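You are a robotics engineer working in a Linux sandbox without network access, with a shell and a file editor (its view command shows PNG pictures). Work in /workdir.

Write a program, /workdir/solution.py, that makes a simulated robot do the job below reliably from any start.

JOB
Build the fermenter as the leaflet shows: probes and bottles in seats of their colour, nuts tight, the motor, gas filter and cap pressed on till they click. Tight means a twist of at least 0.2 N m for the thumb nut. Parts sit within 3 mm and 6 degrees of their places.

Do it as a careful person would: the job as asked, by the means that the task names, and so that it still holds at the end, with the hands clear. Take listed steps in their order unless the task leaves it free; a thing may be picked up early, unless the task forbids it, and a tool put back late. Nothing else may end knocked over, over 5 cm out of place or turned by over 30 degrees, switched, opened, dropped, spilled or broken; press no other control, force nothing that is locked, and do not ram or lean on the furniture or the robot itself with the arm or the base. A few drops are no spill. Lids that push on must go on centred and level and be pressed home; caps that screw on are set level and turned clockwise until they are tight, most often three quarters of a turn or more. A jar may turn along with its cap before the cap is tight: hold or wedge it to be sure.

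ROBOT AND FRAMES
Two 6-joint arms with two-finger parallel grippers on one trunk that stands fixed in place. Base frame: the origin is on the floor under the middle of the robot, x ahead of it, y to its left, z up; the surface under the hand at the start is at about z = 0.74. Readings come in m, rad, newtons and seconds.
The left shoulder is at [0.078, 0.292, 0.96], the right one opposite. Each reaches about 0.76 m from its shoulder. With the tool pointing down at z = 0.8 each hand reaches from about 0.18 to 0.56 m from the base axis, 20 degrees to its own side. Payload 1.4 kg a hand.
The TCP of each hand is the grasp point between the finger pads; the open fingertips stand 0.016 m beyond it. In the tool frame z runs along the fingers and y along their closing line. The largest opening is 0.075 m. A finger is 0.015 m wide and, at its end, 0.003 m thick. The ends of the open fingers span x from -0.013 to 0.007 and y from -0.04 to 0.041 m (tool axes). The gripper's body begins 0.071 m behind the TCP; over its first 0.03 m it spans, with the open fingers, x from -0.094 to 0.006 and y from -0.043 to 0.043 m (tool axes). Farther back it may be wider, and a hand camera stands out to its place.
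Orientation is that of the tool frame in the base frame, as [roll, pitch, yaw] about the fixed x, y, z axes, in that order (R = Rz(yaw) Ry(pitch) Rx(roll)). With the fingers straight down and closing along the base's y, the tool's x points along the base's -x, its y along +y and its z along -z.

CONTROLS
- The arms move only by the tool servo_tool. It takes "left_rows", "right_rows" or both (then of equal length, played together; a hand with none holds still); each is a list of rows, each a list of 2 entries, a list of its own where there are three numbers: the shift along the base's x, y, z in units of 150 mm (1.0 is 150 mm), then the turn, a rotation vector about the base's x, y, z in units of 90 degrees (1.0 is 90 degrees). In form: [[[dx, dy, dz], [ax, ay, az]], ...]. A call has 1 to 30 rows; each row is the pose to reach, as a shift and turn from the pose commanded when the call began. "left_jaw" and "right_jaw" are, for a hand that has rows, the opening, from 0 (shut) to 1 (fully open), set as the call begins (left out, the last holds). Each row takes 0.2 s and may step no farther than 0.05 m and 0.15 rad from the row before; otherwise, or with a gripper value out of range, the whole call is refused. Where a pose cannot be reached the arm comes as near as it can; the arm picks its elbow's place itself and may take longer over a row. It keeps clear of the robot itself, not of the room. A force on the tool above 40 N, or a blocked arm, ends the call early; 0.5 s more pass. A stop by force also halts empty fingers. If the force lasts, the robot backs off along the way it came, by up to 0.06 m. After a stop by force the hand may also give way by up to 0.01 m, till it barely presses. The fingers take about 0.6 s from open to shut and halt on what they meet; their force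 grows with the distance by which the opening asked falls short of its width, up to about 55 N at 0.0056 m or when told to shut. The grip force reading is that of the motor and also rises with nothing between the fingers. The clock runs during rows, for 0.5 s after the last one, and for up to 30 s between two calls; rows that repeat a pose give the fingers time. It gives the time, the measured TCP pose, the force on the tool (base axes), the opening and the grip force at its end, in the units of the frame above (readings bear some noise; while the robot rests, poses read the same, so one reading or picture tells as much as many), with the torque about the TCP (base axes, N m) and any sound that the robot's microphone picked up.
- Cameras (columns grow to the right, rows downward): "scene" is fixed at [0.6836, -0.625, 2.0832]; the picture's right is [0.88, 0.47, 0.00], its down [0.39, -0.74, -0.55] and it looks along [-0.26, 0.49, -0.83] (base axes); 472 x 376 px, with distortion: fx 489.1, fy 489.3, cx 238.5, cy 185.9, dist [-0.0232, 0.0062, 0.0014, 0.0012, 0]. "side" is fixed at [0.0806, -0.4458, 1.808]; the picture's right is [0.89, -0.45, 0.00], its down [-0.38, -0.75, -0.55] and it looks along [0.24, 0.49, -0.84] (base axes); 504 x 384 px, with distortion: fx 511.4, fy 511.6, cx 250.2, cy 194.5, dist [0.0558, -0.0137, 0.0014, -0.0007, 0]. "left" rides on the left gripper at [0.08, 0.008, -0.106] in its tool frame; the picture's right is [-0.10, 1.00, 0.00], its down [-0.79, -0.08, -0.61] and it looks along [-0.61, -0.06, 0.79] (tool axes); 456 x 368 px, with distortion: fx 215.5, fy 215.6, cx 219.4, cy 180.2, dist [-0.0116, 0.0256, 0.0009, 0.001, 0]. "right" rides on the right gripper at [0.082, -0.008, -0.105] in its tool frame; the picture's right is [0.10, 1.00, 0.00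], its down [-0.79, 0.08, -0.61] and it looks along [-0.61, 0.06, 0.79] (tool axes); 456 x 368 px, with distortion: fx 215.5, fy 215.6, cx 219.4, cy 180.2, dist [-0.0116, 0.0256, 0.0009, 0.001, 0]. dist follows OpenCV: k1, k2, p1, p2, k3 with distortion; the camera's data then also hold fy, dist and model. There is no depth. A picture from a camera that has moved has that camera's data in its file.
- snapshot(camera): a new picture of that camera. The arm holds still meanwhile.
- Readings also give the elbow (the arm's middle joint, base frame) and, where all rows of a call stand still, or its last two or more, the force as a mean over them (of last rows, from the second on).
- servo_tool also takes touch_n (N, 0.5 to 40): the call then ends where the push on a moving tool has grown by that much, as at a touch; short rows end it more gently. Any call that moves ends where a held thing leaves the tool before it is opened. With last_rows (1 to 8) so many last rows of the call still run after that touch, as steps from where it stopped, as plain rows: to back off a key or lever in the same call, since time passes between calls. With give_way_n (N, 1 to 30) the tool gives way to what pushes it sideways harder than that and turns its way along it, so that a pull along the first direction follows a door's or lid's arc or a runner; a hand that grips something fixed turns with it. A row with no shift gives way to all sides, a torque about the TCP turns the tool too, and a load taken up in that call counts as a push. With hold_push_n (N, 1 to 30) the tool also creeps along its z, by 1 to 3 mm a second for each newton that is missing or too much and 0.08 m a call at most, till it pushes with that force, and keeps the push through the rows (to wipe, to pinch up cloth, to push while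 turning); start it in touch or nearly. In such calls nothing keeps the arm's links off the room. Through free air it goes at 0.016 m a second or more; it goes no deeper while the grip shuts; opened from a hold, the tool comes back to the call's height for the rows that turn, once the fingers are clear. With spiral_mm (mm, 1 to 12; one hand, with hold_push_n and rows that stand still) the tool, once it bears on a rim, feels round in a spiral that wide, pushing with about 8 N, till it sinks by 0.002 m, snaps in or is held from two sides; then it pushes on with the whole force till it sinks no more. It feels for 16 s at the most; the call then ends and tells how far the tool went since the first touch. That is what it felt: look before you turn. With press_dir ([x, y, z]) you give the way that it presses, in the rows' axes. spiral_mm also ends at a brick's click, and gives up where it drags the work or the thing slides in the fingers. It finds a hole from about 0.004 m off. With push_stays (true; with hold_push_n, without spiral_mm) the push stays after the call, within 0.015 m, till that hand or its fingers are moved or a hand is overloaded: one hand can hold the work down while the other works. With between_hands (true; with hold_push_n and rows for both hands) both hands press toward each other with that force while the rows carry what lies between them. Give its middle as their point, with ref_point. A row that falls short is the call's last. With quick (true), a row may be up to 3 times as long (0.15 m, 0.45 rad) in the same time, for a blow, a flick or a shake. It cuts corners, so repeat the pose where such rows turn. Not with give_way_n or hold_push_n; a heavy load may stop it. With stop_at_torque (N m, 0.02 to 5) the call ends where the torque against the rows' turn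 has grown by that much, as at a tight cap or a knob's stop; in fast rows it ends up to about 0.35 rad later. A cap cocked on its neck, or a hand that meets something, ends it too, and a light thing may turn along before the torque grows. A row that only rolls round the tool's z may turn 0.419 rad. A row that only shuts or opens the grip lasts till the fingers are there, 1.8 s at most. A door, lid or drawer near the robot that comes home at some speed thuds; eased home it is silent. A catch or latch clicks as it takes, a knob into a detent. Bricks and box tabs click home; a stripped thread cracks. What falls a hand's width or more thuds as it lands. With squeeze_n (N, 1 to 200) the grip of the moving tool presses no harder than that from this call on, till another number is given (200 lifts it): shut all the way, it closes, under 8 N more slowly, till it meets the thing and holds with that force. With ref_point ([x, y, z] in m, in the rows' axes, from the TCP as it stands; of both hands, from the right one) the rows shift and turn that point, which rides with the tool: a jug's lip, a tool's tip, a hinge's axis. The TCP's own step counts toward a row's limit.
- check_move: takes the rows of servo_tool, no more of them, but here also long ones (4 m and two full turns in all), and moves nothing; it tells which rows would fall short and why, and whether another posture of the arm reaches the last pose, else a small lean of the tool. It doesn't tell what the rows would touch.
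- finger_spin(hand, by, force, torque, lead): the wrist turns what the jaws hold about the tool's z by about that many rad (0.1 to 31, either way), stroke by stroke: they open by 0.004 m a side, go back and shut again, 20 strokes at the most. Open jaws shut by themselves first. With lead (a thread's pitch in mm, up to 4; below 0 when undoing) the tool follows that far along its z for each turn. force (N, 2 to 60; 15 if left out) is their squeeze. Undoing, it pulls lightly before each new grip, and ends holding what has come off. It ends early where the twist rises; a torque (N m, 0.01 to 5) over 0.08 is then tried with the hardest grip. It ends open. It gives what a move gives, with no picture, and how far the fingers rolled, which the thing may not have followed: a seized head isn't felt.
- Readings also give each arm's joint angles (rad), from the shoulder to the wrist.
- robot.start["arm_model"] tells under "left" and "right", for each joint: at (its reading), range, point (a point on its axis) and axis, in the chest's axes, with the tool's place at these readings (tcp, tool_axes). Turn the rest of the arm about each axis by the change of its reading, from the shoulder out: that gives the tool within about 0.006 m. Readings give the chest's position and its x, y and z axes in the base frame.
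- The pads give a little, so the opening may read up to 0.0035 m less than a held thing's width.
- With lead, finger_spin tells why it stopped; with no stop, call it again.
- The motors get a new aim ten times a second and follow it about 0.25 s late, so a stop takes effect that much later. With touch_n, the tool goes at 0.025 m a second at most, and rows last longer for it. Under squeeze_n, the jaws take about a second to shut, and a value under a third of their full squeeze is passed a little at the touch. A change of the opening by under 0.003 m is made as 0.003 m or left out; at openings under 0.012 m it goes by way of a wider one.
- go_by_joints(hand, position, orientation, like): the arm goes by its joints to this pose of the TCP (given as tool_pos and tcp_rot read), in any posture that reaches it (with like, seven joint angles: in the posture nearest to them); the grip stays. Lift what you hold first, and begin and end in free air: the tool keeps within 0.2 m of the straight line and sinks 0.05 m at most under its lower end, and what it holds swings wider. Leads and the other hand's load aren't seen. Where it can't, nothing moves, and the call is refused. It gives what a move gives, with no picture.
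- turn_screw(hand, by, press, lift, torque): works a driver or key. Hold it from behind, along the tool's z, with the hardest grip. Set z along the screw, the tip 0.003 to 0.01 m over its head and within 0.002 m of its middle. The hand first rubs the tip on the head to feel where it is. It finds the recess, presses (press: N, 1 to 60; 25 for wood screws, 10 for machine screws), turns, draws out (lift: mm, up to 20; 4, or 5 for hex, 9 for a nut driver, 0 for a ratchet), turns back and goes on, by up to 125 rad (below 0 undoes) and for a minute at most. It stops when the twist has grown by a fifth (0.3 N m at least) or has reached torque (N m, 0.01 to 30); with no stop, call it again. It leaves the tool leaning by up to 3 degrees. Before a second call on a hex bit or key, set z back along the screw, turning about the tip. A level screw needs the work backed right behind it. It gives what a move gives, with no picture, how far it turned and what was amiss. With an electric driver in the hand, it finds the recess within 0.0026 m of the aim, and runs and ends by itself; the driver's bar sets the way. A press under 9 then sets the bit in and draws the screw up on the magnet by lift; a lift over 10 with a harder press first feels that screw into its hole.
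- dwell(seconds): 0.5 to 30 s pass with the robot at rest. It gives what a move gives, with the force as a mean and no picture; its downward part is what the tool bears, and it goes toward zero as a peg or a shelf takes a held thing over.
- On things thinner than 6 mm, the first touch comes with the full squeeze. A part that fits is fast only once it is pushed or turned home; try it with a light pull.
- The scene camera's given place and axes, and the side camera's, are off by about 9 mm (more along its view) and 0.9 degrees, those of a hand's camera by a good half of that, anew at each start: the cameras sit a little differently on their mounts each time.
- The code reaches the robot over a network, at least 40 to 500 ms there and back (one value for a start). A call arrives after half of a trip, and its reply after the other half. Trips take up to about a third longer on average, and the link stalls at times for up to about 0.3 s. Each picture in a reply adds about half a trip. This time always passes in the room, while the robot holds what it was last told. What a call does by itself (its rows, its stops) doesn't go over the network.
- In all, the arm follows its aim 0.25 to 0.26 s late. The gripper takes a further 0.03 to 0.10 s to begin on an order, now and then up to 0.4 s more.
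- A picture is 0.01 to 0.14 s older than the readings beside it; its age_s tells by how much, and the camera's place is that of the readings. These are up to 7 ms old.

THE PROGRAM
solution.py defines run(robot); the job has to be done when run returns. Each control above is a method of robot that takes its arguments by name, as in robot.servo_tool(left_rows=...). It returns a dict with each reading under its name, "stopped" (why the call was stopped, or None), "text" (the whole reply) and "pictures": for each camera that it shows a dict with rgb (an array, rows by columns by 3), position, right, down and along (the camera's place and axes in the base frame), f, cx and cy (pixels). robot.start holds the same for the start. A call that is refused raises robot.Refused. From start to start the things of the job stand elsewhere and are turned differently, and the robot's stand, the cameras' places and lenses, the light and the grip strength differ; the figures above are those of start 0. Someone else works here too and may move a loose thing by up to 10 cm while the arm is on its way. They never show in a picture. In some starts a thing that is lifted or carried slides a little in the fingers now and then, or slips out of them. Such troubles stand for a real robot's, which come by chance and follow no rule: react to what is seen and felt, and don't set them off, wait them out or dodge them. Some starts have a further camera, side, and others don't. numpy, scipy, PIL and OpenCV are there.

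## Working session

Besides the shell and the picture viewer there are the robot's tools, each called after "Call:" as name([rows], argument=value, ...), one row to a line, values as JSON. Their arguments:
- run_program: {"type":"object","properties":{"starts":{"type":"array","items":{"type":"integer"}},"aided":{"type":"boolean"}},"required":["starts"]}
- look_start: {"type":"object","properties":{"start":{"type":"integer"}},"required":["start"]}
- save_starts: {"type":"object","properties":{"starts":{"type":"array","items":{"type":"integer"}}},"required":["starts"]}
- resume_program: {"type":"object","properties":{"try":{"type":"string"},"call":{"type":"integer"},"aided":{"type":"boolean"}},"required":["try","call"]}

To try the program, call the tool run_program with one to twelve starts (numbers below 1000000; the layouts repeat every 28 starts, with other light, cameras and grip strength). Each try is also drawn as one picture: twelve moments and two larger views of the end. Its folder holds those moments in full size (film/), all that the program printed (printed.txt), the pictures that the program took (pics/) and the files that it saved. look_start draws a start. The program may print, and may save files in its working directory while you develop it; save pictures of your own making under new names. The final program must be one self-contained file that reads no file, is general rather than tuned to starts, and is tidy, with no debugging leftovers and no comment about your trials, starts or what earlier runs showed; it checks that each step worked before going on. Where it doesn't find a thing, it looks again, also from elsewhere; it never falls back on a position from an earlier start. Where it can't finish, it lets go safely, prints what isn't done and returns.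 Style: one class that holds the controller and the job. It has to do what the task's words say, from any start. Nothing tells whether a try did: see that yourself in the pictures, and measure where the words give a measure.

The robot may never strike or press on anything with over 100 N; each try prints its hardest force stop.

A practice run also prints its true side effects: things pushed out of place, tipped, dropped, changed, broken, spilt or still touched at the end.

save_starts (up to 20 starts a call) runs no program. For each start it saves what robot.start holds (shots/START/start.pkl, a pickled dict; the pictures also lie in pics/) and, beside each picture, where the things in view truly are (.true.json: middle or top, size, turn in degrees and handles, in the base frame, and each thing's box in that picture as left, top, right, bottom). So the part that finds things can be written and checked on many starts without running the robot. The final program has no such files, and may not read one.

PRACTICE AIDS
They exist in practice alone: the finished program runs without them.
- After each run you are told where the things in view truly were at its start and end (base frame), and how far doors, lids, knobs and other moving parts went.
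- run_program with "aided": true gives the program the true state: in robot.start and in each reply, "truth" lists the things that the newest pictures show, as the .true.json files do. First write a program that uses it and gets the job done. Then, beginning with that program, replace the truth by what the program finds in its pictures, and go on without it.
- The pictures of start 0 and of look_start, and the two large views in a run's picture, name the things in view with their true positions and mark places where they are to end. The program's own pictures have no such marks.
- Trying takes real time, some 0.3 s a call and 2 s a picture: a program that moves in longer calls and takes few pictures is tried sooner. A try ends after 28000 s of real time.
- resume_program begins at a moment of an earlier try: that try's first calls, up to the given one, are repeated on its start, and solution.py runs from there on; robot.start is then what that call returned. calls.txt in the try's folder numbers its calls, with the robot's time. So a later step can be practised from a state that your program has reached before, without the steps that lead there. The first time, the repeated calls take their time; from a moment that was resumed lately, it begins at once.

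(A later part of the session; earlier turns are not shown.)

View /workdir/v/a.png

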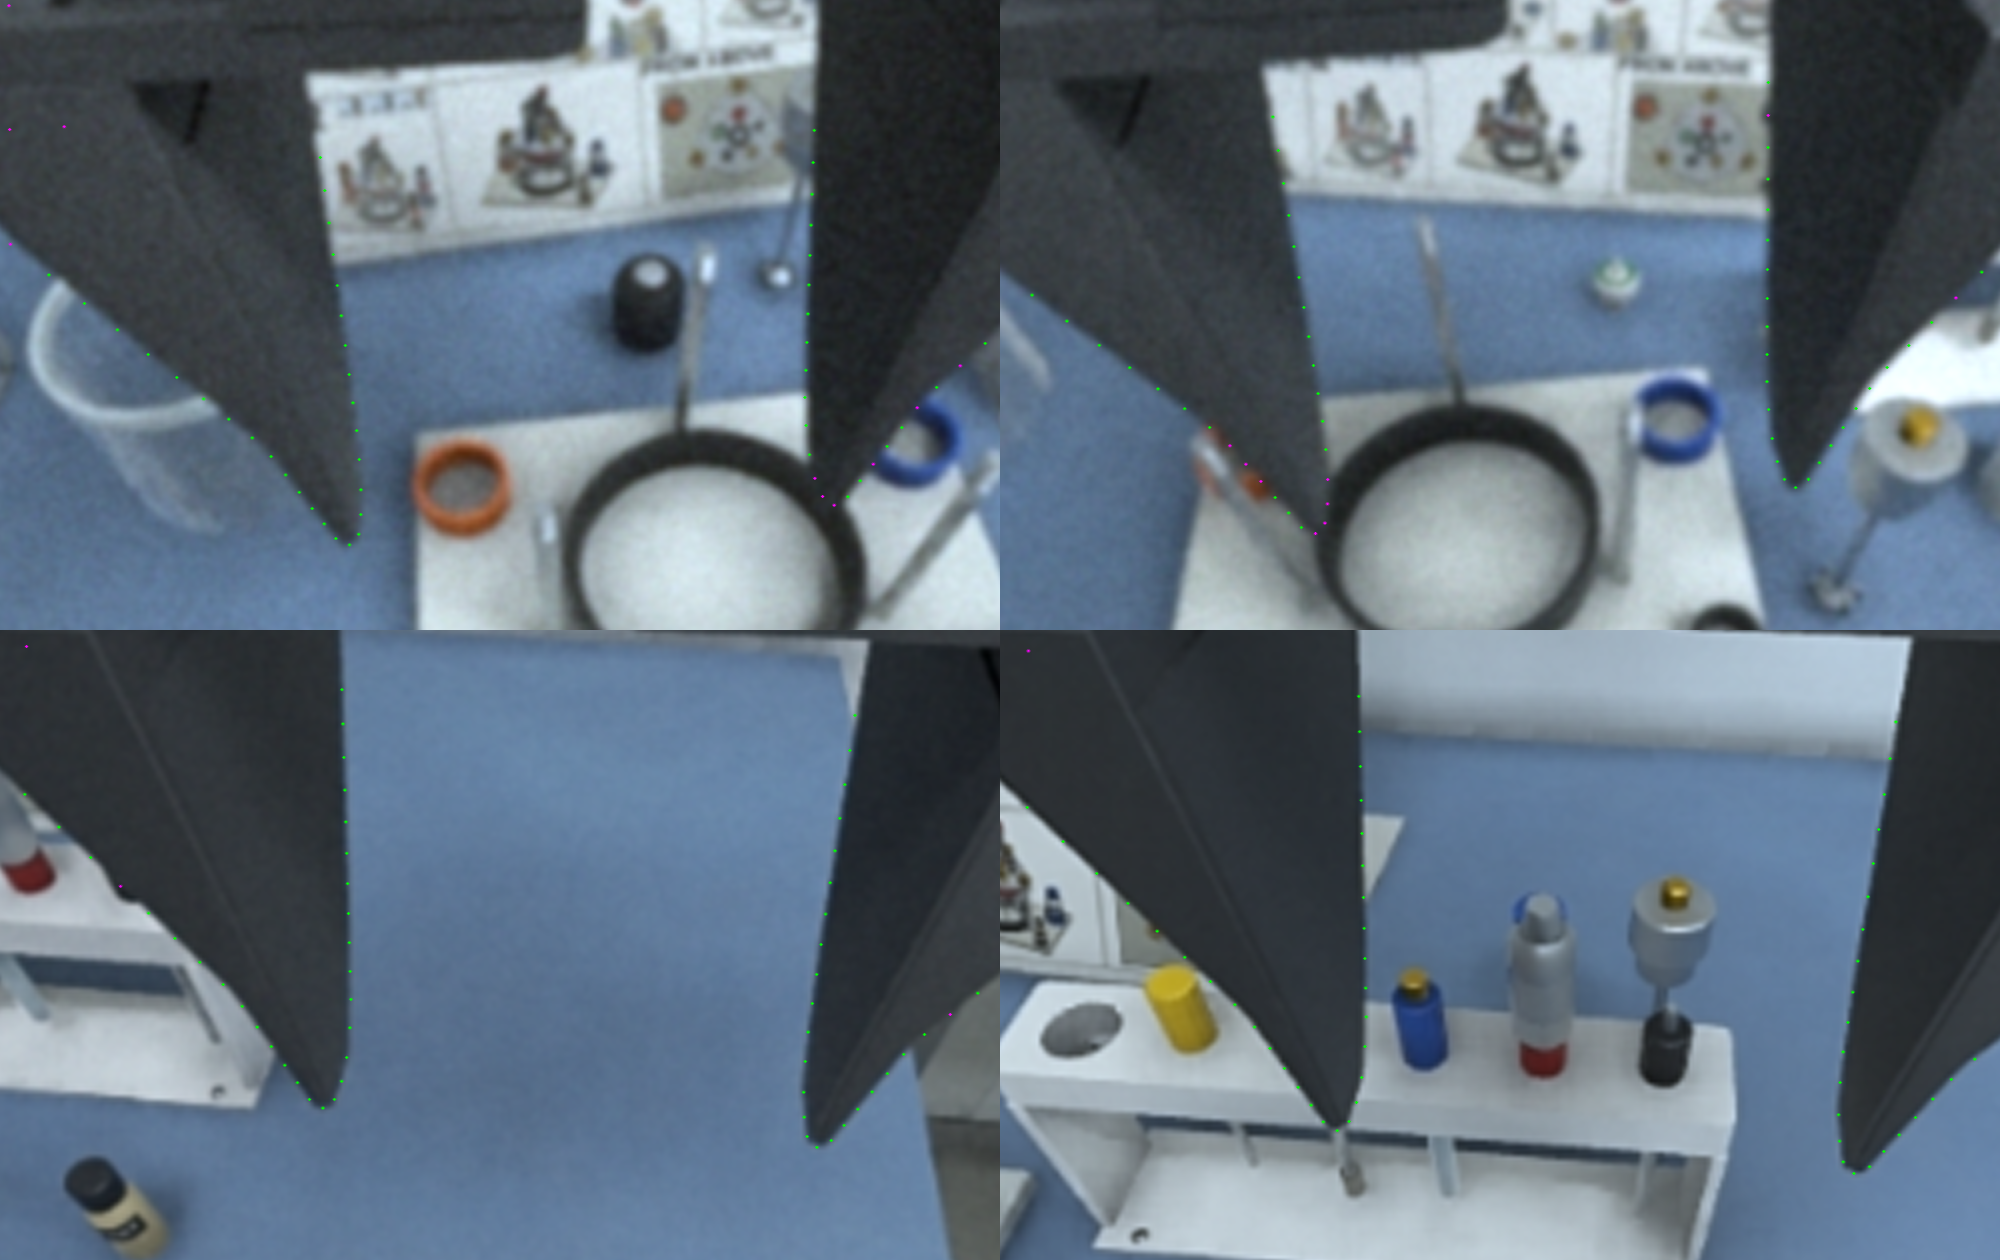

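```bash
cd /workdir; ls; wc -l src/* *.py
```

```text
ex1.py
ex_base.py
fitfinger.py
geo.py
kin.py
leaf.py
mounts.pkl
par.json
pics
runs
shots
solution.py
src
start0
tab.py
tab2.py
tools.py
v
   19 src/a_head.py
   56 src/b_math.py
  234 src/d_vision.py
   35 ex1.py
   26 ex_base.py
   46 fitfinger.py
   66 geo.py
   50 kin.py
   29 leaf.py
  111 solution.py
   17 tab.py
   11 tab2.py
   18 tools.py
  718 total
```

```bash
cd /workdir; cat src/a_head.py src/b_math.py src/d_vision.py
```

```text
"""Builds the bench fermenter with two soft, imprecise arms.

Every part is known by its shape. The hand cameras fit these shapes to the edges in their
pictures; one Kalman filter turns the fits into the places of the parts, the way a part
sits in the fingers, and the errors of the arms and the cameras.
"""
import itertools
from types import SimpleNamespace as Record

import cv2
import numpy as np
from scipy.spatial import ConvexHull
from scipy.spatial.transform import Rotation

MM = 1e-3
DEG = np.pi / 180
TABLE_Z = 0.74
HANDS = ("left", "right")
UP = np.array([0.0, 0.0, 1.0])


# ---------------------------------------------------------------- poses

def rotation(vector):
    return cv2.Rodrigues(np.asarray(vector, float))[0]


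def rotation_vector(matrix):
    return Rotation.from_matrix(matrix).as_rotvec()


def pose(position=(0, 0, 0), turn=(0, 0, 0)):
    """A 4x4 pose from a position and a rotation vector or matrix."""
    result = np.eye(4)
    result[:3, :3] = turn if np.ndim(turn) == 2 else rotation(turn)
    result[:3, 3] = position
    return result


def inverse(frame):
    return pose(-frame[:3, 3] @ frame[:3, :3], frame[:3, :3].T)


def apply(frame, points):
    return np.asarray(points, float) @ frame[:3, :3].T + frame[:3, 3]


def shifted(frame, shift):
    return pose(frame[:3, 3] + shift, frame[:3, :3])


def turned(frame, turn, about):
    """The frame after a turn (rotation vector, base axes) about a point."""
    matrix = rotation(turn)
    return pose(about - matrix @ about, matrix) @ frame


def twist(frame):
    return np.r_[frame[:3, 3], rotation_vector(frame[:3, :3])]


def length(vectors):
    return np.sqrt(np.square(vectors).sum(-1))


def unit(vectors):
    return vectors / np.maximum(length(vectors), 1e-12)[..., None]


def wrap(angle):
    return (angle + np.pi) % (2 * np.pi) - np.pi


def polar(radius, degrees):
    return radius * np.cos(degrees * DEG), radius * np.sin(degrees * DEG)


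# ---------------------------------------------------------------- shapes and rays

def make_shape(lathes=(), blocks=()):
    """A shape from turned profiles (x, y, [(r, z, paint)]) and convex blocks (corners, paint),
    both in mm, with sample points along its edges."""
    bands, hulls, points, tangents, corners = [], [], [], [], []
    for x, y, profile in lathes:
        centre = np.array([x, y, 0]) * MM
        for (r0, z0, _), (r1, z1, paint) in zip(profile, profile[1:]):
            bands.append((x * MM, y * MM, r0 * MM, z0 * MM, r1 * MM, z1 * MM, PAINT[paint]))
        for r, z in dict.fromkeys((r, z) for r, z, _ in profile if r > 0):
            count = int(np.sqrt(round(r) + 1) * 9)
            angles = np.arange(count) * 2 * np.pi / count
            ring = np.c_[np.cos(angles), np.sin(angles), 0 * angles] * r * MM
            points.append(centre + ring + UP * z * MM)
            tangents.append(np.cross(UP, ring) * 2 * np.pi / count)
    for vertices, paint in blocks:
        vertices = np.array(vertices, float) * MM
        hull = ConvexHull(vertices)
        hulls.append((np.unique(hull.equations.round(6), axis=0), PAINT[paint]))
        corners.append(vertices)
        creases = sorted(sorted(set(hull.simplices[face]) & set(hull.simplices[other]))
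                         for face, others in enumerate(hull.neighbors) for other in others
                         if face < other and hull.equations[face, :3] @ hull.equations[other, :3] < 0.8)
        for a, b in vertices[creases]:
            count = int(length(b - a) / (5.03 * MM)) + 1
            points.append(a + np.outer(np.arange(count) + 0.5, b - a) / count)
            tangents.append(np.tile((b - a) / count, (count, 1)))
    cloud = np.vstack(points + corners)
    centre = (cloud.min(0) + cloud.max(0)) / 2
    return Record(bands=np.array(bands).reshape(-1, 7), hulls=hulls, points=np.vstack(points),
                  tangents=np.vstack(tangents), centre=centre, reach=length(cloud - centre).max() + MM,
                  low=cloud.min(0) - MM, high=cloud.max(0) + MM, height=cloud[:, 2].max(),
                  radius=length(cloud[:, :2]).max())


def shape_edges(shape, eye):
    """Points and steps along the creases of a shape and its outlines as seen from a point."""
    points, tangents = [shape.points], [shape.tangents]
    for x, y, r0, z0, r1, z1, _ in shape.bands:
        if z1 - z0 < 1.7 * MM:
            continue
        cosine = (r0 + (r1 - r0) * (eye[2] - z0) / (z1 - z0)) / (np.hypot(eye[0] - x, eye[1] - y) + 1e-9)
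        if abs(cosine) >= 1:
            continue
        count = int((z1 - z0) / (2.53 * MM)) + 1
        for side in (-1, 1):
            angle = np.arctan2(eye[1] - y, eye[0] - x) + side * np.arccos(cosine)
            c, s = np.cos(angle), np.sin(angle)
            step = np.array([(r1 - r0) * c, (r1 - r0) * s, z1 - z0]) / count
            points.append((x + r0 * c, y + r0 * s, z0) + (np.arange(count)[:, None] + 0.5) * step)
            tangents.append(np.broadcast_to(step, (count, 3)))
    return np.vstack(points), np.vstack(tangents)


def cast_shape(shape, eye, rays):
    """Depth, paint and surface normal where rays first meet a shape (all in its frame)."""
    count = len(rays)
    depth, paint, normal = np.full(count, np.inf), np.zeros(count, int), np.zeros((count, 3))
    rows = np.arange(count)
    if len(shape.bands):
        x, y, r0, z0, r1, z1, paints = shape.bands.T
        ex, ey = eye[0] - x, eye[1] - y
        dx, dy, dz = rays[:, :1], rays[:, 1:2], rays[:, 2:]
        flat = z0 == z1
        slope = (r1 - r0) / np.where(flat, 1, z1 - z0)
        r_eye = r0 + slope * (eye[2] - z0)
        dd, de, ee = dx * dx + dy * dy, dx * ex + dy * ey, ex * ex + ey * ey
        a, b = dd - (slope * dz) ** 2, de - r_eye * slope * dz
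        t = (-b - np.sign(z1 - z0) * np.sqrt(b * b - a * (ee - r_eye ** 2))) / a
        t = np.where(flat, (z0 - eye[2]) / dz, t)
        z, rr = eye[2] + t * dz, (dd * t + 2 * de) * t + ee
        within = np.where(flat, (rr - r0 * r0) * (rr - r1 * r1), (z - z0) * (z - z1)) <= 0
        t = np.where(within & (t > 0), t, np.inf)
        k = t.argmin(1)
        depth, paint = t[rows, k], paints[k].astype(int)
        outward = unit(np.c_[ex[k], ey[k]] + np.minimum(depth, 9)[:, None] * rays[:, :2])
        normal = unit(np.c_[outward * (z1 - z0)[k, None], (r0 - r1)[k]])
    for planes, hull_paint in shape.hulls:
        rate = rays @ planes[:, :3].T
        t = -(planes[:, :3] @ eye + planes[:, 3]) / rate
        entry = np.where(rate < 0, t, -np.inf)
        k = entry.argmax(1)
        near = entry[rows, k]
        hit = (near > 0) & (near < np.where(rate >= 0, t, np.inf).min(1)) & (near < depth)
        depth[hit], paint[hit], normal[hit] = near[hit], hull_paint, planes[k[hit], :3]
    return depth, paint, normal


def cast(scene, camera, rays):
    """Depth, paint, normal and owner of what rays (camera axes, z = 1) meet in a scene, which
    is a list of (shape, pose)."""
    eye, rays = camera[:3, 3], rays @ camera[:3, :3].T
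    with np.errstate(all="ignore"):
        depth = (TABLE_Z - eye[2]) / rays[:, 2]
        spot = eye[:2] + depth[:, None] * rays[:, :2]
        on_table = (depth > 0) & (abs(spot - (0.5, 0.1)) < (0.36, 0.8)).all(1)
        depth = np.where(on_table, depth, 9.0)
        paint = np.where(on_table, PAINT["table"], PAINT["unknown"])
        normal, owner = np.tile(UP, (len(rays), 1)), np.full(len(rays), -1)
        for index, (shape, frame) in enumerate(scene):
            local_eye, local = (eye - frame[:3, 3]) @ frame[:3, :3], rays @ frame[:3, :3]
            t0, t1 = (shape.low - local_eye) / local, (shape.high - local_eye) / local
            near = np.flatnonzero(np.minimum(t0, t1).max(1).clip(0) < np.maximum(t0, t1).min(1))
            if len(near):
                t, p, n = cast_shape(shape, local_eye, local[near])
                first = t < depth[near] + np.where(owner[near] < 0, 0.02, 0)
                near = near[first]
                depth[near], paint[near], owner[near] = t[first], p[first], index
                normal[near] = n[first] @ frame[:3, :3].T
    return depth, paint, normal, owner


# ---------------------------------------------------------------- pictures

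def project(view, points):
    return points[..., :2] / np.maximum(points[..., 2:], 1e-3) * view.focal + view.centre


def pixel_rays(view, pixels):
    return np.c_[(pixels - view.centre) / view.focal, np.ones(len(pixels))]


def in_picture(view, pixels, margin=0):
    return ((pixels >= margin) & (pixels <= view.size - 1 - margin)).all(-1)


def sample(image, pixels):
    """Image values at a two-dimensional array of pixel places."""
    return cv2.remap(image, pixels.astype(np.float32), None, cv2.INTER_LINEAR, borderMode=cv2.BORDER_REPLICATE)


def make_view(picture):
    """An undistorted picture with its colours as (log brightness, red, blue) against the table's."""
    focal = np.array([picture["f"], picture.get("fy", picture["f"])])
    centre = np.array([picture["cx"], picture["cy"]])
    matrix = np.array([[focal[0], 0, centre[0]], [0, focal[1], centre[1]], [0, 0, 1]])
    rgb = np.asarray(picture["rgb"], np.float32)
    size = rgb.shape[1::-1]
    maps = cv2.initUndistortRectifyMap(matrix, np.array(picture.get("dist", np.zeros(5)), float), None, matrix,
                                       size, cv2.CV_32FC1)
    rgb = cv2.GaussianBlur(cv2.remap(rgb, *maps, cv2.INTER_CUBIC, borderMode=cv2.BORDER_REPLICATE), (0, 0), 0.55)
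    axes = Rotation.from_matrix(np.array([picture[k] for k in ("right", "down", "along")]).T).as_matrix()
    view = Record(focal=focal, centre=centre, size=np.array(size), camera=pose(picture["position"], axes))
    pixels = np.mgrid[2:size[0]:4, 2:size[1]:4].reshape(2, -1).T
    logs = np.log(rgb[pixels[:, 1], pixels[:, 0]].clip(0) + 4)
    blueness = logs[:, 2] - logs[:, 0]
    usable = (abs(logs[:, 1] - logs[:, 0] - 0.53 * blueness) < 0.12) & (logs[:, 1] > 3.5) & (blueness < 0.85)
    usable &= (pixel_rays(view, pixels) @ axes[2] < 0) | (usable.sum() < 50)
    if usable.sum() > 20:
        logs = logs[usable & (abs(blueness - np.percentile(blueness[usable], 93) + 0.04) < 0.08)]
    view.table = np.exp(np.median(logs, 0)) - 4
    view.rgb = (rgb * TABLE_RGB / view.table).clip(0).astype(np.float32)
    red, green, blue = cv2.split(view.rgb)
    grey = (red + green + blue) / 3 + 0.04
    view.colour = cv2.merge([np.log(grey), (red - green) / grey, (blue - (red + green) / 2) / grey])
    return view


def expected_colour(paint, normal):
    mean = PAINT_MEAN[paint]
    mean[:, 0] += 0.3 * (normal[:, 2] - 1)
    return mean, PAINT_SPREAD[paint]


def likeness(colour, mean, spread):
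    return 1 / (1 + np.square(np.square((colour - mean) / spread).sum(-1) / 9))


def visible_edges(view, camera, scene, wanted):
    """The edge samples of some of a scene's members that a camera can see, with the colours
    expected on their two sides."""
    parts = []
    for index in wanted:
        shape, frame = scene[index]
        seen_from = inverse(camera) @ frame
        points, steps = shape_edges(shape, inverse(seen_from)[:3, 3])
        parts.append((np.full(len(points), index), np.arange(len(points)), points, apply(seen_from, points),
                      steps @ seen_from[:3, :3].T))
    owner, number, points, seen, steps = map(np.concatenate, zip(*parts))
    pixels = project(view, seen)
    keep = np.flatnonzero(in_picture(view, pixels, 5) & (seen[:, 2] > 0.03))
    keep = keep[cast(scene, camera, pixel_rays(view, pixels[keep]))[0] > seen[keep, 2] - 0.7 * MM]
    along = (project(view, seen[keep] + 0.01 * steps[keep]) - pixels[keep]) * 100
    across = unit(along[:, ::-1] * (1, -1))
    sides = np.vstack([pixels[keep] - 0.8 * across, pixels[keep] + 0.8 * across])
    (d0, d1), (p0, p1), (n0, n1), (o0, o1) = (np.split(v, 2) for v in cast(scene, camera, pixel_rays(view, sides)))
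    good = (p0 != p1) | (abs(n0[:, 2] - n1[:, 2]) > 0.6)
    good &= (np.minimum(d0, d1) > seen[keep, 2] - 12 * MM) & ((o0 == owner[keep]) | (o1 == owner[keep]))
    keep = keep[good]
    return Record(owner=owner[keep], number=number[keep], points=points[keep], pixels=pixels[keep],
                  across=across[good], weight=np.minimum(length(along[good]) / 4, 1),
                  paints=(p0[good], p1[good]),
                  sides=(expected_colour(p0[good], n0[good]), expected_colour(p1[good], n1[good])))


def find_edges(view, edges, reach):
    """Adds to each edge sample the offsets and merits of the three likeliest edges near it."""
    offsets = np.arange(-reach - 2, reach + 2.1, 0.5)
    spots = edges.pixels[:, None] + offsets[:, None] * edges.across[:, None]
    aside = edges.across[:, None, ::-1] * (0.7, -0.7)
    rgb = sample(view.rgb, spots + aside) + sample(view.rgb, spots - aside)
    colour = sample(view.colour, spots)
    rise = rgb[:, 2:] - rgb[:, :-2]
    slope = np.sqrt(np.square(rise @ (0.3, 0.59, 0.11)) + 0.15 * np.square(rise).sum(-1))
    slope = slope[:, :-2] + 2 * slope[:, 1:-1] + slope[:, 2:]
    before, here, after = slope[:, 1:-3], slope[:, 2:-2], slope[:, 3:-1]
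    peak = (here > before) & (here >= after)
    place = offsets[4:-4] + 0.25 * (after - before) / np.maximum(2 * here - before - after, 1e-9)
    (mean0, spread0), (mean1, spread1) = [(m[:, None], s[:, None]) for m, s in edges.sides]
    step = mean1 - mean0
    axis = step / (spread0 ** 2 + spread1 ** 2)
    contrast = ((colour[:, 7:-1] - colour[:, 1:-7]) * axis).sum(-1) / ((step * axis).sum(-1) + 1e-6)
    match = (0.15 + likeness(colour[:, :-8], mean0, spread0)) * (0.15 + likeness(colour[:, 8:], mean1, spread1))
    sharp = here / (rgb[:, 4:-4].mean(-1) + 0.3)
    merit = peak * np.clip(contrast * 2, 0, 1) * np.minimum(match, 1) * np.clip((sharp - 0.04) / 0.12, 0, 1)
    best = np.argsort(-merit * np.exp(-0.5 * (offsets[4:-4] / reach) ** 2), 1)[:, :3]
    edges.offsets = np.take_along_axis(np.where(peak, place, 0), best, 1)
    edges.merits = np.take_along_axis(merit, best, 1)


def edge_errors(view, edges, seen, tolerance):
    """How far (pixels) each sample, now at `seen` in the camera's frame, lies from its edge, how
    sure that is, and the change of its pixel place with a shift in space."""
    moved = ((project(view, seen) - edges.pixels) * edges.across).sum(1)
    gaps = edges.offsets - moved[:, None]
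    chances = edges.merits * np.exp(-0.5 * (gaps / tolerance) ** 2)
    best = chances.argmax(1)
    rows = np.arange(len(best))
    scaled = edges.across * view.focal / seen[:, 2:]
    gradient = np.c_[scaled, -(scaled * seen[:, :2]).sum(1) / seen[:, 2]]
    return gaps[rows, best], chances[rows, best], gradient
```

```bash
cd /workdir; cat geo.py kin.py tools.py; cat par.json
```

```text
import json,os
exec(open('src/a_head.py').read());exec(open('src/b_math.py').read())
TABLE_RGB=np.array([0.33,0.42,0.53],np.float32)
def _f(rgb):
    c=np.array(rgb)/[88,110,135]*TABLE_RGB; g=c.mean()+.04; return [np.log(g),(c[0]-c[1])/g,(c[2]-(c[0]+c[1])/2)/g]
COL={'unknown':((150,150,150),(.7,.2,.3)),'table':((88,110,135),(.3,.05,.08)),'white':((185,185,180),(.25,.05,.08)),'black':((48,48,48),(.35,.07,.1)),'finger':((50,50,50),(.35,.07,.1)),
'red':((160,48,42),(.35,.2,.2)),'orange':((200,95,38),(.3,.15,.2)),'blue':((42,75,150),(.35,.12,.18)),'green':((45,120,60),(.35,.15,.2)),'yellow':((195,150,32),(.3,.12,.18)),'gold':((140,100,20),(.5,.15,.2)),
'steel':((150,150,150),(.4,.07,.14)),'beige':((170,148,100),(.3,.08,.12)),'rim':((185,192,192),(.25,.06,.1)),'hole':((45,48,52),(.5,.15,.25))}
PAINT={k:i for i,k in enumerate(COL)}
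PAINT_MEAN=np.array([_f(c) for c,s in COL.values()]);PAINT_SPREAD=np.array([s for c,s in COL.values()])
exec(open('src/d_vision.py').read())
PAR=json.load(open('par.json')) if os.path.exists('par.json') else {}
DEF={}
def box(x0,x1,y0,y1,z0,z1): return list(itertools.product((x0,x1),(y0,y1),(z0,z1)))
def tube(x,y,ri,ro,z0,z1,p): return (x,y,[(ri,z0,p),(ro,z0,p),(ro,z1,p),(ri,z1,p),(ri,z0,p)])
def stack(*levels,x=0,y=0,z=0):
    pr=[(0,z,levels[0][-1])]
    for i,(r,top,p) in enumerate(levels):
        r0,r1=r if isinstance(r,tuple) else (r,r)
        if r0!=pr[-1][0]: pr.append((r0,z,p if r0>pr[-1][0] else pr[-1][2]))
        pr.append((r1,top,p)); z=top
    return (x,y,pr+[(0,z,p)])
def build(n):
    g='bottle' if n in('acid','alkali') else n
    def P(k,d): DEF[g+'.'+k]=d; return PAR.get(g+'.'+k,d)
    if n=='base':
        t=P('t',10)
        return make_shape([tube(0,0,P('ri',59),P('ro',66),t,P('h',34),'black'),tube(P('ox',60),P('oy',110),P('si',19.5),P('so',23.5),t,P('sh',26),'orange'),tube(P('bx',60),P('by',-110),P('si',19.5),P('so',23.5),t,P('sh',26),'blue'),tube(P('vx',-62),P('vy',-110),P('vi',12.3),P('vo',16.3),t,P('vh',26),'black')]+
          [stack((P('pr',4),P('ph',145),'steel'),x=x,y=y,z=t) for x,y in((P('p0',78),0),(P('p1x',-27),P('p1y',73)),(P('p2x',-27),P('p2y',-73)))],[(box(P('x0',-90),P('x1',90),P('y0',-135),P('y1',135),0,t),'white')])
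    if n=='rack':
        w=P('w',25);a=P('a',-205);b=P('b',72);h=P('h',120);u=P('u',100);e=P('e',8);f=P('f',3)
        return make_shape([(0,45,[(P('hr',14),h+.05,'steel'),(0,h+.05,'steel')])],[(box(-w,w,a,b,u,h),'white'),(box(-w,w,a,a+e,f,u),'white'),(box(-w,w,b-e,b,f,u),'white'),(box(-P('fw',40),P('fw',40),P('fa',-205),P('fb',72),0,f),'white')])
    if n=='vessel': return make_shape([tube(0,0,P('ri',53),P('ro',58),P('z',101),105,'rim')])
    if n=='cage': return make_shape([tube(0,0,P('ri',43),P('ro',51),0,P('t',3),'steel'),tube(0,0,P('ri',43),P('ro',51),88-P('t',3),88,'steel')])
    if n=='ring': return make_shape([(0,0,[(r,z,'red') for r,z in((P('rs',59),0),(P('ro',63),0),(P('ro',63),16),(P('ri',52),16),(P('ri',52),P('lip',10)),(P('rs',59),P('lip',10)),(P('rs',59),0))])])
    if n=='head':
        t=P('t',8);R=P('R',40); holes=((P('p0',78),0),(P('p1x',-27),P('p1y',73)),(P('p2x',-27),P('p2y',-73)))
        pts=[polar(P('disc',64),a) for a in range(0,360,10)]+[np.add(h,polar(P('ear',13),a)) for h in holes for a in range(0,360,20)]
        return make_shape([tube(0,0,P('bi',14),P('bo',18),t,30,'steel')]+[tube(*polar(R,a),P('pi',6),P('po',10),t,P('ph',18),c) for c,a in(('red',0),('green',P('a1',72)),('blue',P('a2',144)),('yellow',P('a3',-144)),('black',P('a4',-72)))]+
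           [(x,y,[(P('hr',5.4),t+.05,'hole'),(0,t+.05,'hole')]) for x,y in holes],[([(x,y,z) for x,y in pts for z in(0,t)],'steel')])
    if n=='nut': return make_shape([(0,0,[(r,z,'gold') for r,z in((P('ri',5),0),(P('rn',9),0),(P('rn',9),P('z',7)),(P('r',13.4),P('z',7)),(P('r',13.4),19),(P('ri',5),19),(P('ri',5),0))])])
    if n=='stirrer': return make_shape([stack((P('ri',12),P('zi',10),'steel'),(P('rs',3.6),P('z1',96),'steel'),(P('rp',12.4),P('z2',112),'steel'),(P('r',18),P('z3',134),'steel'),(P('rg',5),144,'gold'))])
    if n=='yellow': return make_shape([stack((P('rs',3),P('z',90),'steel'),(P('r',8.8),120,'yellow'))])
    if n=='blue': return make_shape([stack((P('rs',4.6),P('z',100),'rim'),(P('r',8.8),P('z2',132),'blue'),(P('rg',4.6),140,'gold'))])
    if n=='black': return make_shape([stack((P('rs',3),P('z',108),'steel'),(P('r',8.8),P('z2',130),'black'),(P('rg',3),142,'steel'))])
    if n=='green': return make_shape([stack((P('rt',4.6),P('zt',14),'steel'),(P('rs',3),P('z',106),'steel'),(P('r',8.8),P('z2',134),'green'),(P('rg',3),146,'steel'))])
    if n=='condenser': return make_shape([stack((4.6,P('z',24),'steel'),(P('rr',9),P('z1',40),'red'),(P('r',11),P('z2',84),'steel'),((P('r',11),P('rt',8)),P('z3',88),'steel'),(P('rg',6),100,'steel'))])
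    if n=='motor': return make_shape([stack((P('rc',18),P('z',12),'steel'),(P('r',19.8),P('z1',50),'black'),((P('r',19.8),P('rt',15)),P('z2',56),'black'),(P('rg',8),57,'white'))])
    if n=='cap': return make_shape([stack((P('r',11),P('z',16),'red'),((P('r',11),P('rt',9.4)),P('h',18),'red'))])
    if n=='filter': return make_shape([(0,0,[(0,0,'white'),(P('rs',8),0,'white'),(P('rs',8),P('z',16),'white'),(P('r',13),P('z',16),'white'),(P('r',13),P('z1',25),'white'),(P('g1',11),P('z1',25),'white'),(P('g0',7),P('z1',25),'green'),(P('rn',2),P('z1',25),'white'),(P('rn',2),35,'white'),(0,35,'white')])])
    if g=='bottle': return make_shape([stack((P('r',18),P('z',54),'white'),((P('r',18),P('rn',11)),P('z1',61),'white'),(P('rc',13),76,'orange' if n=='acid' else 'blue'))])
    if n=='vial': return make_shape([stack((P('r',11),P('z',46),'beige'),((P('r',11),P('rn',8)),P('z1',50),'beige'),(P('rc',9),64,'black'))])
NAMES={'culture vessel':'vessel','baffle cage':'cage','sealing ring':'ring','fermenter head':'head','stirrer':'stirrer','blue acidity probe':'blue','yellow temperature probe':'yellow','black sampling tube':'black','green gas tube':'green','red condenser':'condenser','acid bottle':'acid','alkali bottle':'alkali','inoculum vial':'vial','thumb nut':'nut','stirrer motor':'motor','gas filter':'filter'}
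def finger(side):
    def P(k,d): DEF['finger.'+k]=d; return PAR.get('finger.'+k,d)
    tip=[(6,0,P('t0',14)),(6,P('ty',2.5),P('t0',14)),(P('t1',2),0,16),(P('t1',2),2,16)]
    mid=[(6,0,P('m0',-8)),(6,P('my',6),P('m0',-8)),(P('m1',-10),0,P('m2',13)),(P('m1',-10),2.5,P('m2',13))]
    root=[(6,0,P('r0',-50)),(6,P('ry',23),P('r0',-50)),(P('r1',-70),0,-60),(P('r1',-70),22,-60),(6,0,-60),(6,P('ry2',23),-60)]
    return make_shape(blocks=[(np.multiply(b,(1,side,1)),'finger') for b in (tip+mid,mid+root)])
BODY=make_shape(blocks=[(box(-94,6,-46,46,-100,-59),'finger')])
def overlay(view,E,ch=None,s=3,flip=True):
    im=cv2.resize((np.clip(view.rgb[...,::-1]*1.15,0,1)*255).astype(np.uint8),None,fx=s,fy=s,interpolation=cv2.INTER_CUBIC)
    for i,p in enumerate(E.pixels):
        c=(0,255,255) if ch is None else (0,255,0) if ch[i]>.25 else (255,0,255)
        cv2.circle(im,tuple(((p+.5)*s*16-8).astype(int)),14,c,-1,cv2.LINE_AA,4)
    return np.ascontiguousarray(im[::-1,::-1]) if flip else im
import numpy as np, cv2, pickle, time
from scipy.spatial.transform import Rotation as Rot
from scipy.optimize import least_squares
def rv(v): return cv2.Rodrigues(np.asarray(v,float))[0]
def logR(R): return Rot.from_matrix(R).as_rotvec()
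def Rz(a): return rv([0,0,a])
def Ry(a): return rv([0,a,0])
def Rx(a): return rv([a,0,0])
DOWN=np.diag([-1.,1,-1])
def att(head,tilt=0.): return Rz(head)@Ry(-tilt)@DOWN
IDX=[0,1,3,4,5,6]
class Arm:
    def __init__(s,m,chest=(0,0,0.96)):
        s.at=np.array(m['at'])[IDX]; s.rng=np.array(m['range'])[IDX]
        s.pt=np.array(m['point'])[IDX]+chest; a=np.array(m['axis'])[IDX]; s.ax=a/np.linalg.norm(a,axis=1)[:,None]
        s.tcp=np.array(m['tcp'])+chest; U,_,V=np.linalg.svd(np.array(m['tool_axes']).T); s.R=U@V
    def fk(s,q,full=False):
        R=np.eye(3); t=np.zeros(3); P=[];A=[]
        for i in range(6):
            P.append(R@s.pt[i]+t); A.append(R@s.ax[i])
            Q=rv(s.ax[i]*(q[i]-s.at[i])); t=t+R@(s.pt[i]-Q@s.pt[i]); R=R@Q
        p=R@s.tcp+t
        return (p,R@s.R,np.array(P),np.array(A)) if full else (p,R@s.R)
    def ik(s,p,R,q0=None,m=0.02):
        q=np.array(s.at if q0 is None else q0,float)
        for it in range(60):
            pp,RR,P,A=s.fk(q,True)
            e=np.r_[p-pp,0.2*logR(R@RR.T)]
            if np.linalg.norm(e)<1e-5: break
            J=np.vstack([np.cross(A,pp-P).T,0.2*A.T])
            d=np.linalg.solve(J.T@J+1e-4*np.eye(6),J.T@e)
            d*=min(1,0.5/np.abs(d).max())
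            q=np.clip(q+d,s.rng[:,0]+m,s.rng[:,1]-m)
        return q,np.linalg.norm(e)
def camR(p):
    U,_,V=np.linalg.svd(np.array([p['right'],p['down'],p['along']],float).T); return U@V
def Kof(p): return np.array([[p['f'],0,p['cx']],[0,p.get('fy',p['f']),p['cy']],[0,0,1.]]),np.array(p.get('dist',[0]*5),float)
def rays(p,uv):
    K,D=Kof(p); n=cv2.undistortPoints(np.array(uv,float).reshape(-1,1,2),K,D).reshape(-1,2)
    return np.c_[n,np.ones(len(n))]@camR(p).T
def onz(p,uv,z):
    r=rays(p,uv); c=np.array(p['position']); return c+r*((z-c[2])/r[:,2])[:,None]
def proj(p,X):
    K,D=Kof(p); Y=(np.array(X,float).reshape(-1,3)-p['position'])@camR(p)
    return cv2.projectPoints(Y,np.zeros(3),np.zeros(3),K,D)[0].reshape(-1,2)
def tri(l):
    A=np.zeros((3,3));b=np.zeros(3)
    for p,uv in l:
        r=rays(p,uv)[0]; r/=np.linalg.norm(r); M=np.eye(3)-np.outer(r,r); A+=M; b+=M@np.array(p['position'])
    return np.linalg.solve(A,b)
import cv2, numpy as np, pickle, json, glob, os, sys
def up(img,s=2,interp=cv2.INTER_CUBIC): return cv2.resize(img,None,fx=s,fy=s,interpolation=interp)
def grid(imgs,cols):
    h=max(i.shape[0] for i in imgs); w=max(i.shape[1] for i in imgs)
    rows=(len(imgs)+cols-1)//cols
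    G=np.zeros((rows*h,cols*w,3),np.uint8)
    for k,i in enumerate(imgs):
        G[(k//cols)*h:(k//cols)*h+i.shape[0],(k%cols)*w:(k%cols)*w+i.shape[1]]=i
    return G
def loadrun(d):
    st,log=pickle.load(open(f'{d}/log.pkl','rb')); out=[]; last=st
    for t,o,c in log:
        if 'left_tool_pos' in o: last=o
        for cam,p in o['pictures'].items():
            out.append(dict(tag=t,cam=cam,pic=p,read=last,truth=o.get('truth'),cmd=c))
    return st,out
def label(im,t):
    im=np.ascontiguousarray(im); cv2.putText(im,str(t),(3,14),cv2.FONT_HERSHEY_SIMPLEX,0.5,(0,255,255),1,cv2.LINE_AA); return im
{"finger.t0": 14.727562915956259, "finger.ty": 2.5443267535304033, "finger.t1": -3.281803441077691, "finger.m0": -12.02682796997489, "finger.my": 7.318663053030283, "finger.m1": -11.221372358733346, "finger.m2": 9.938141443182849, "finger.r0": -50.582514379325, "finger.ry": 23.38206276379131, "finger.r1": -58.83428057956735, "finger.ry2": 23.0}
```

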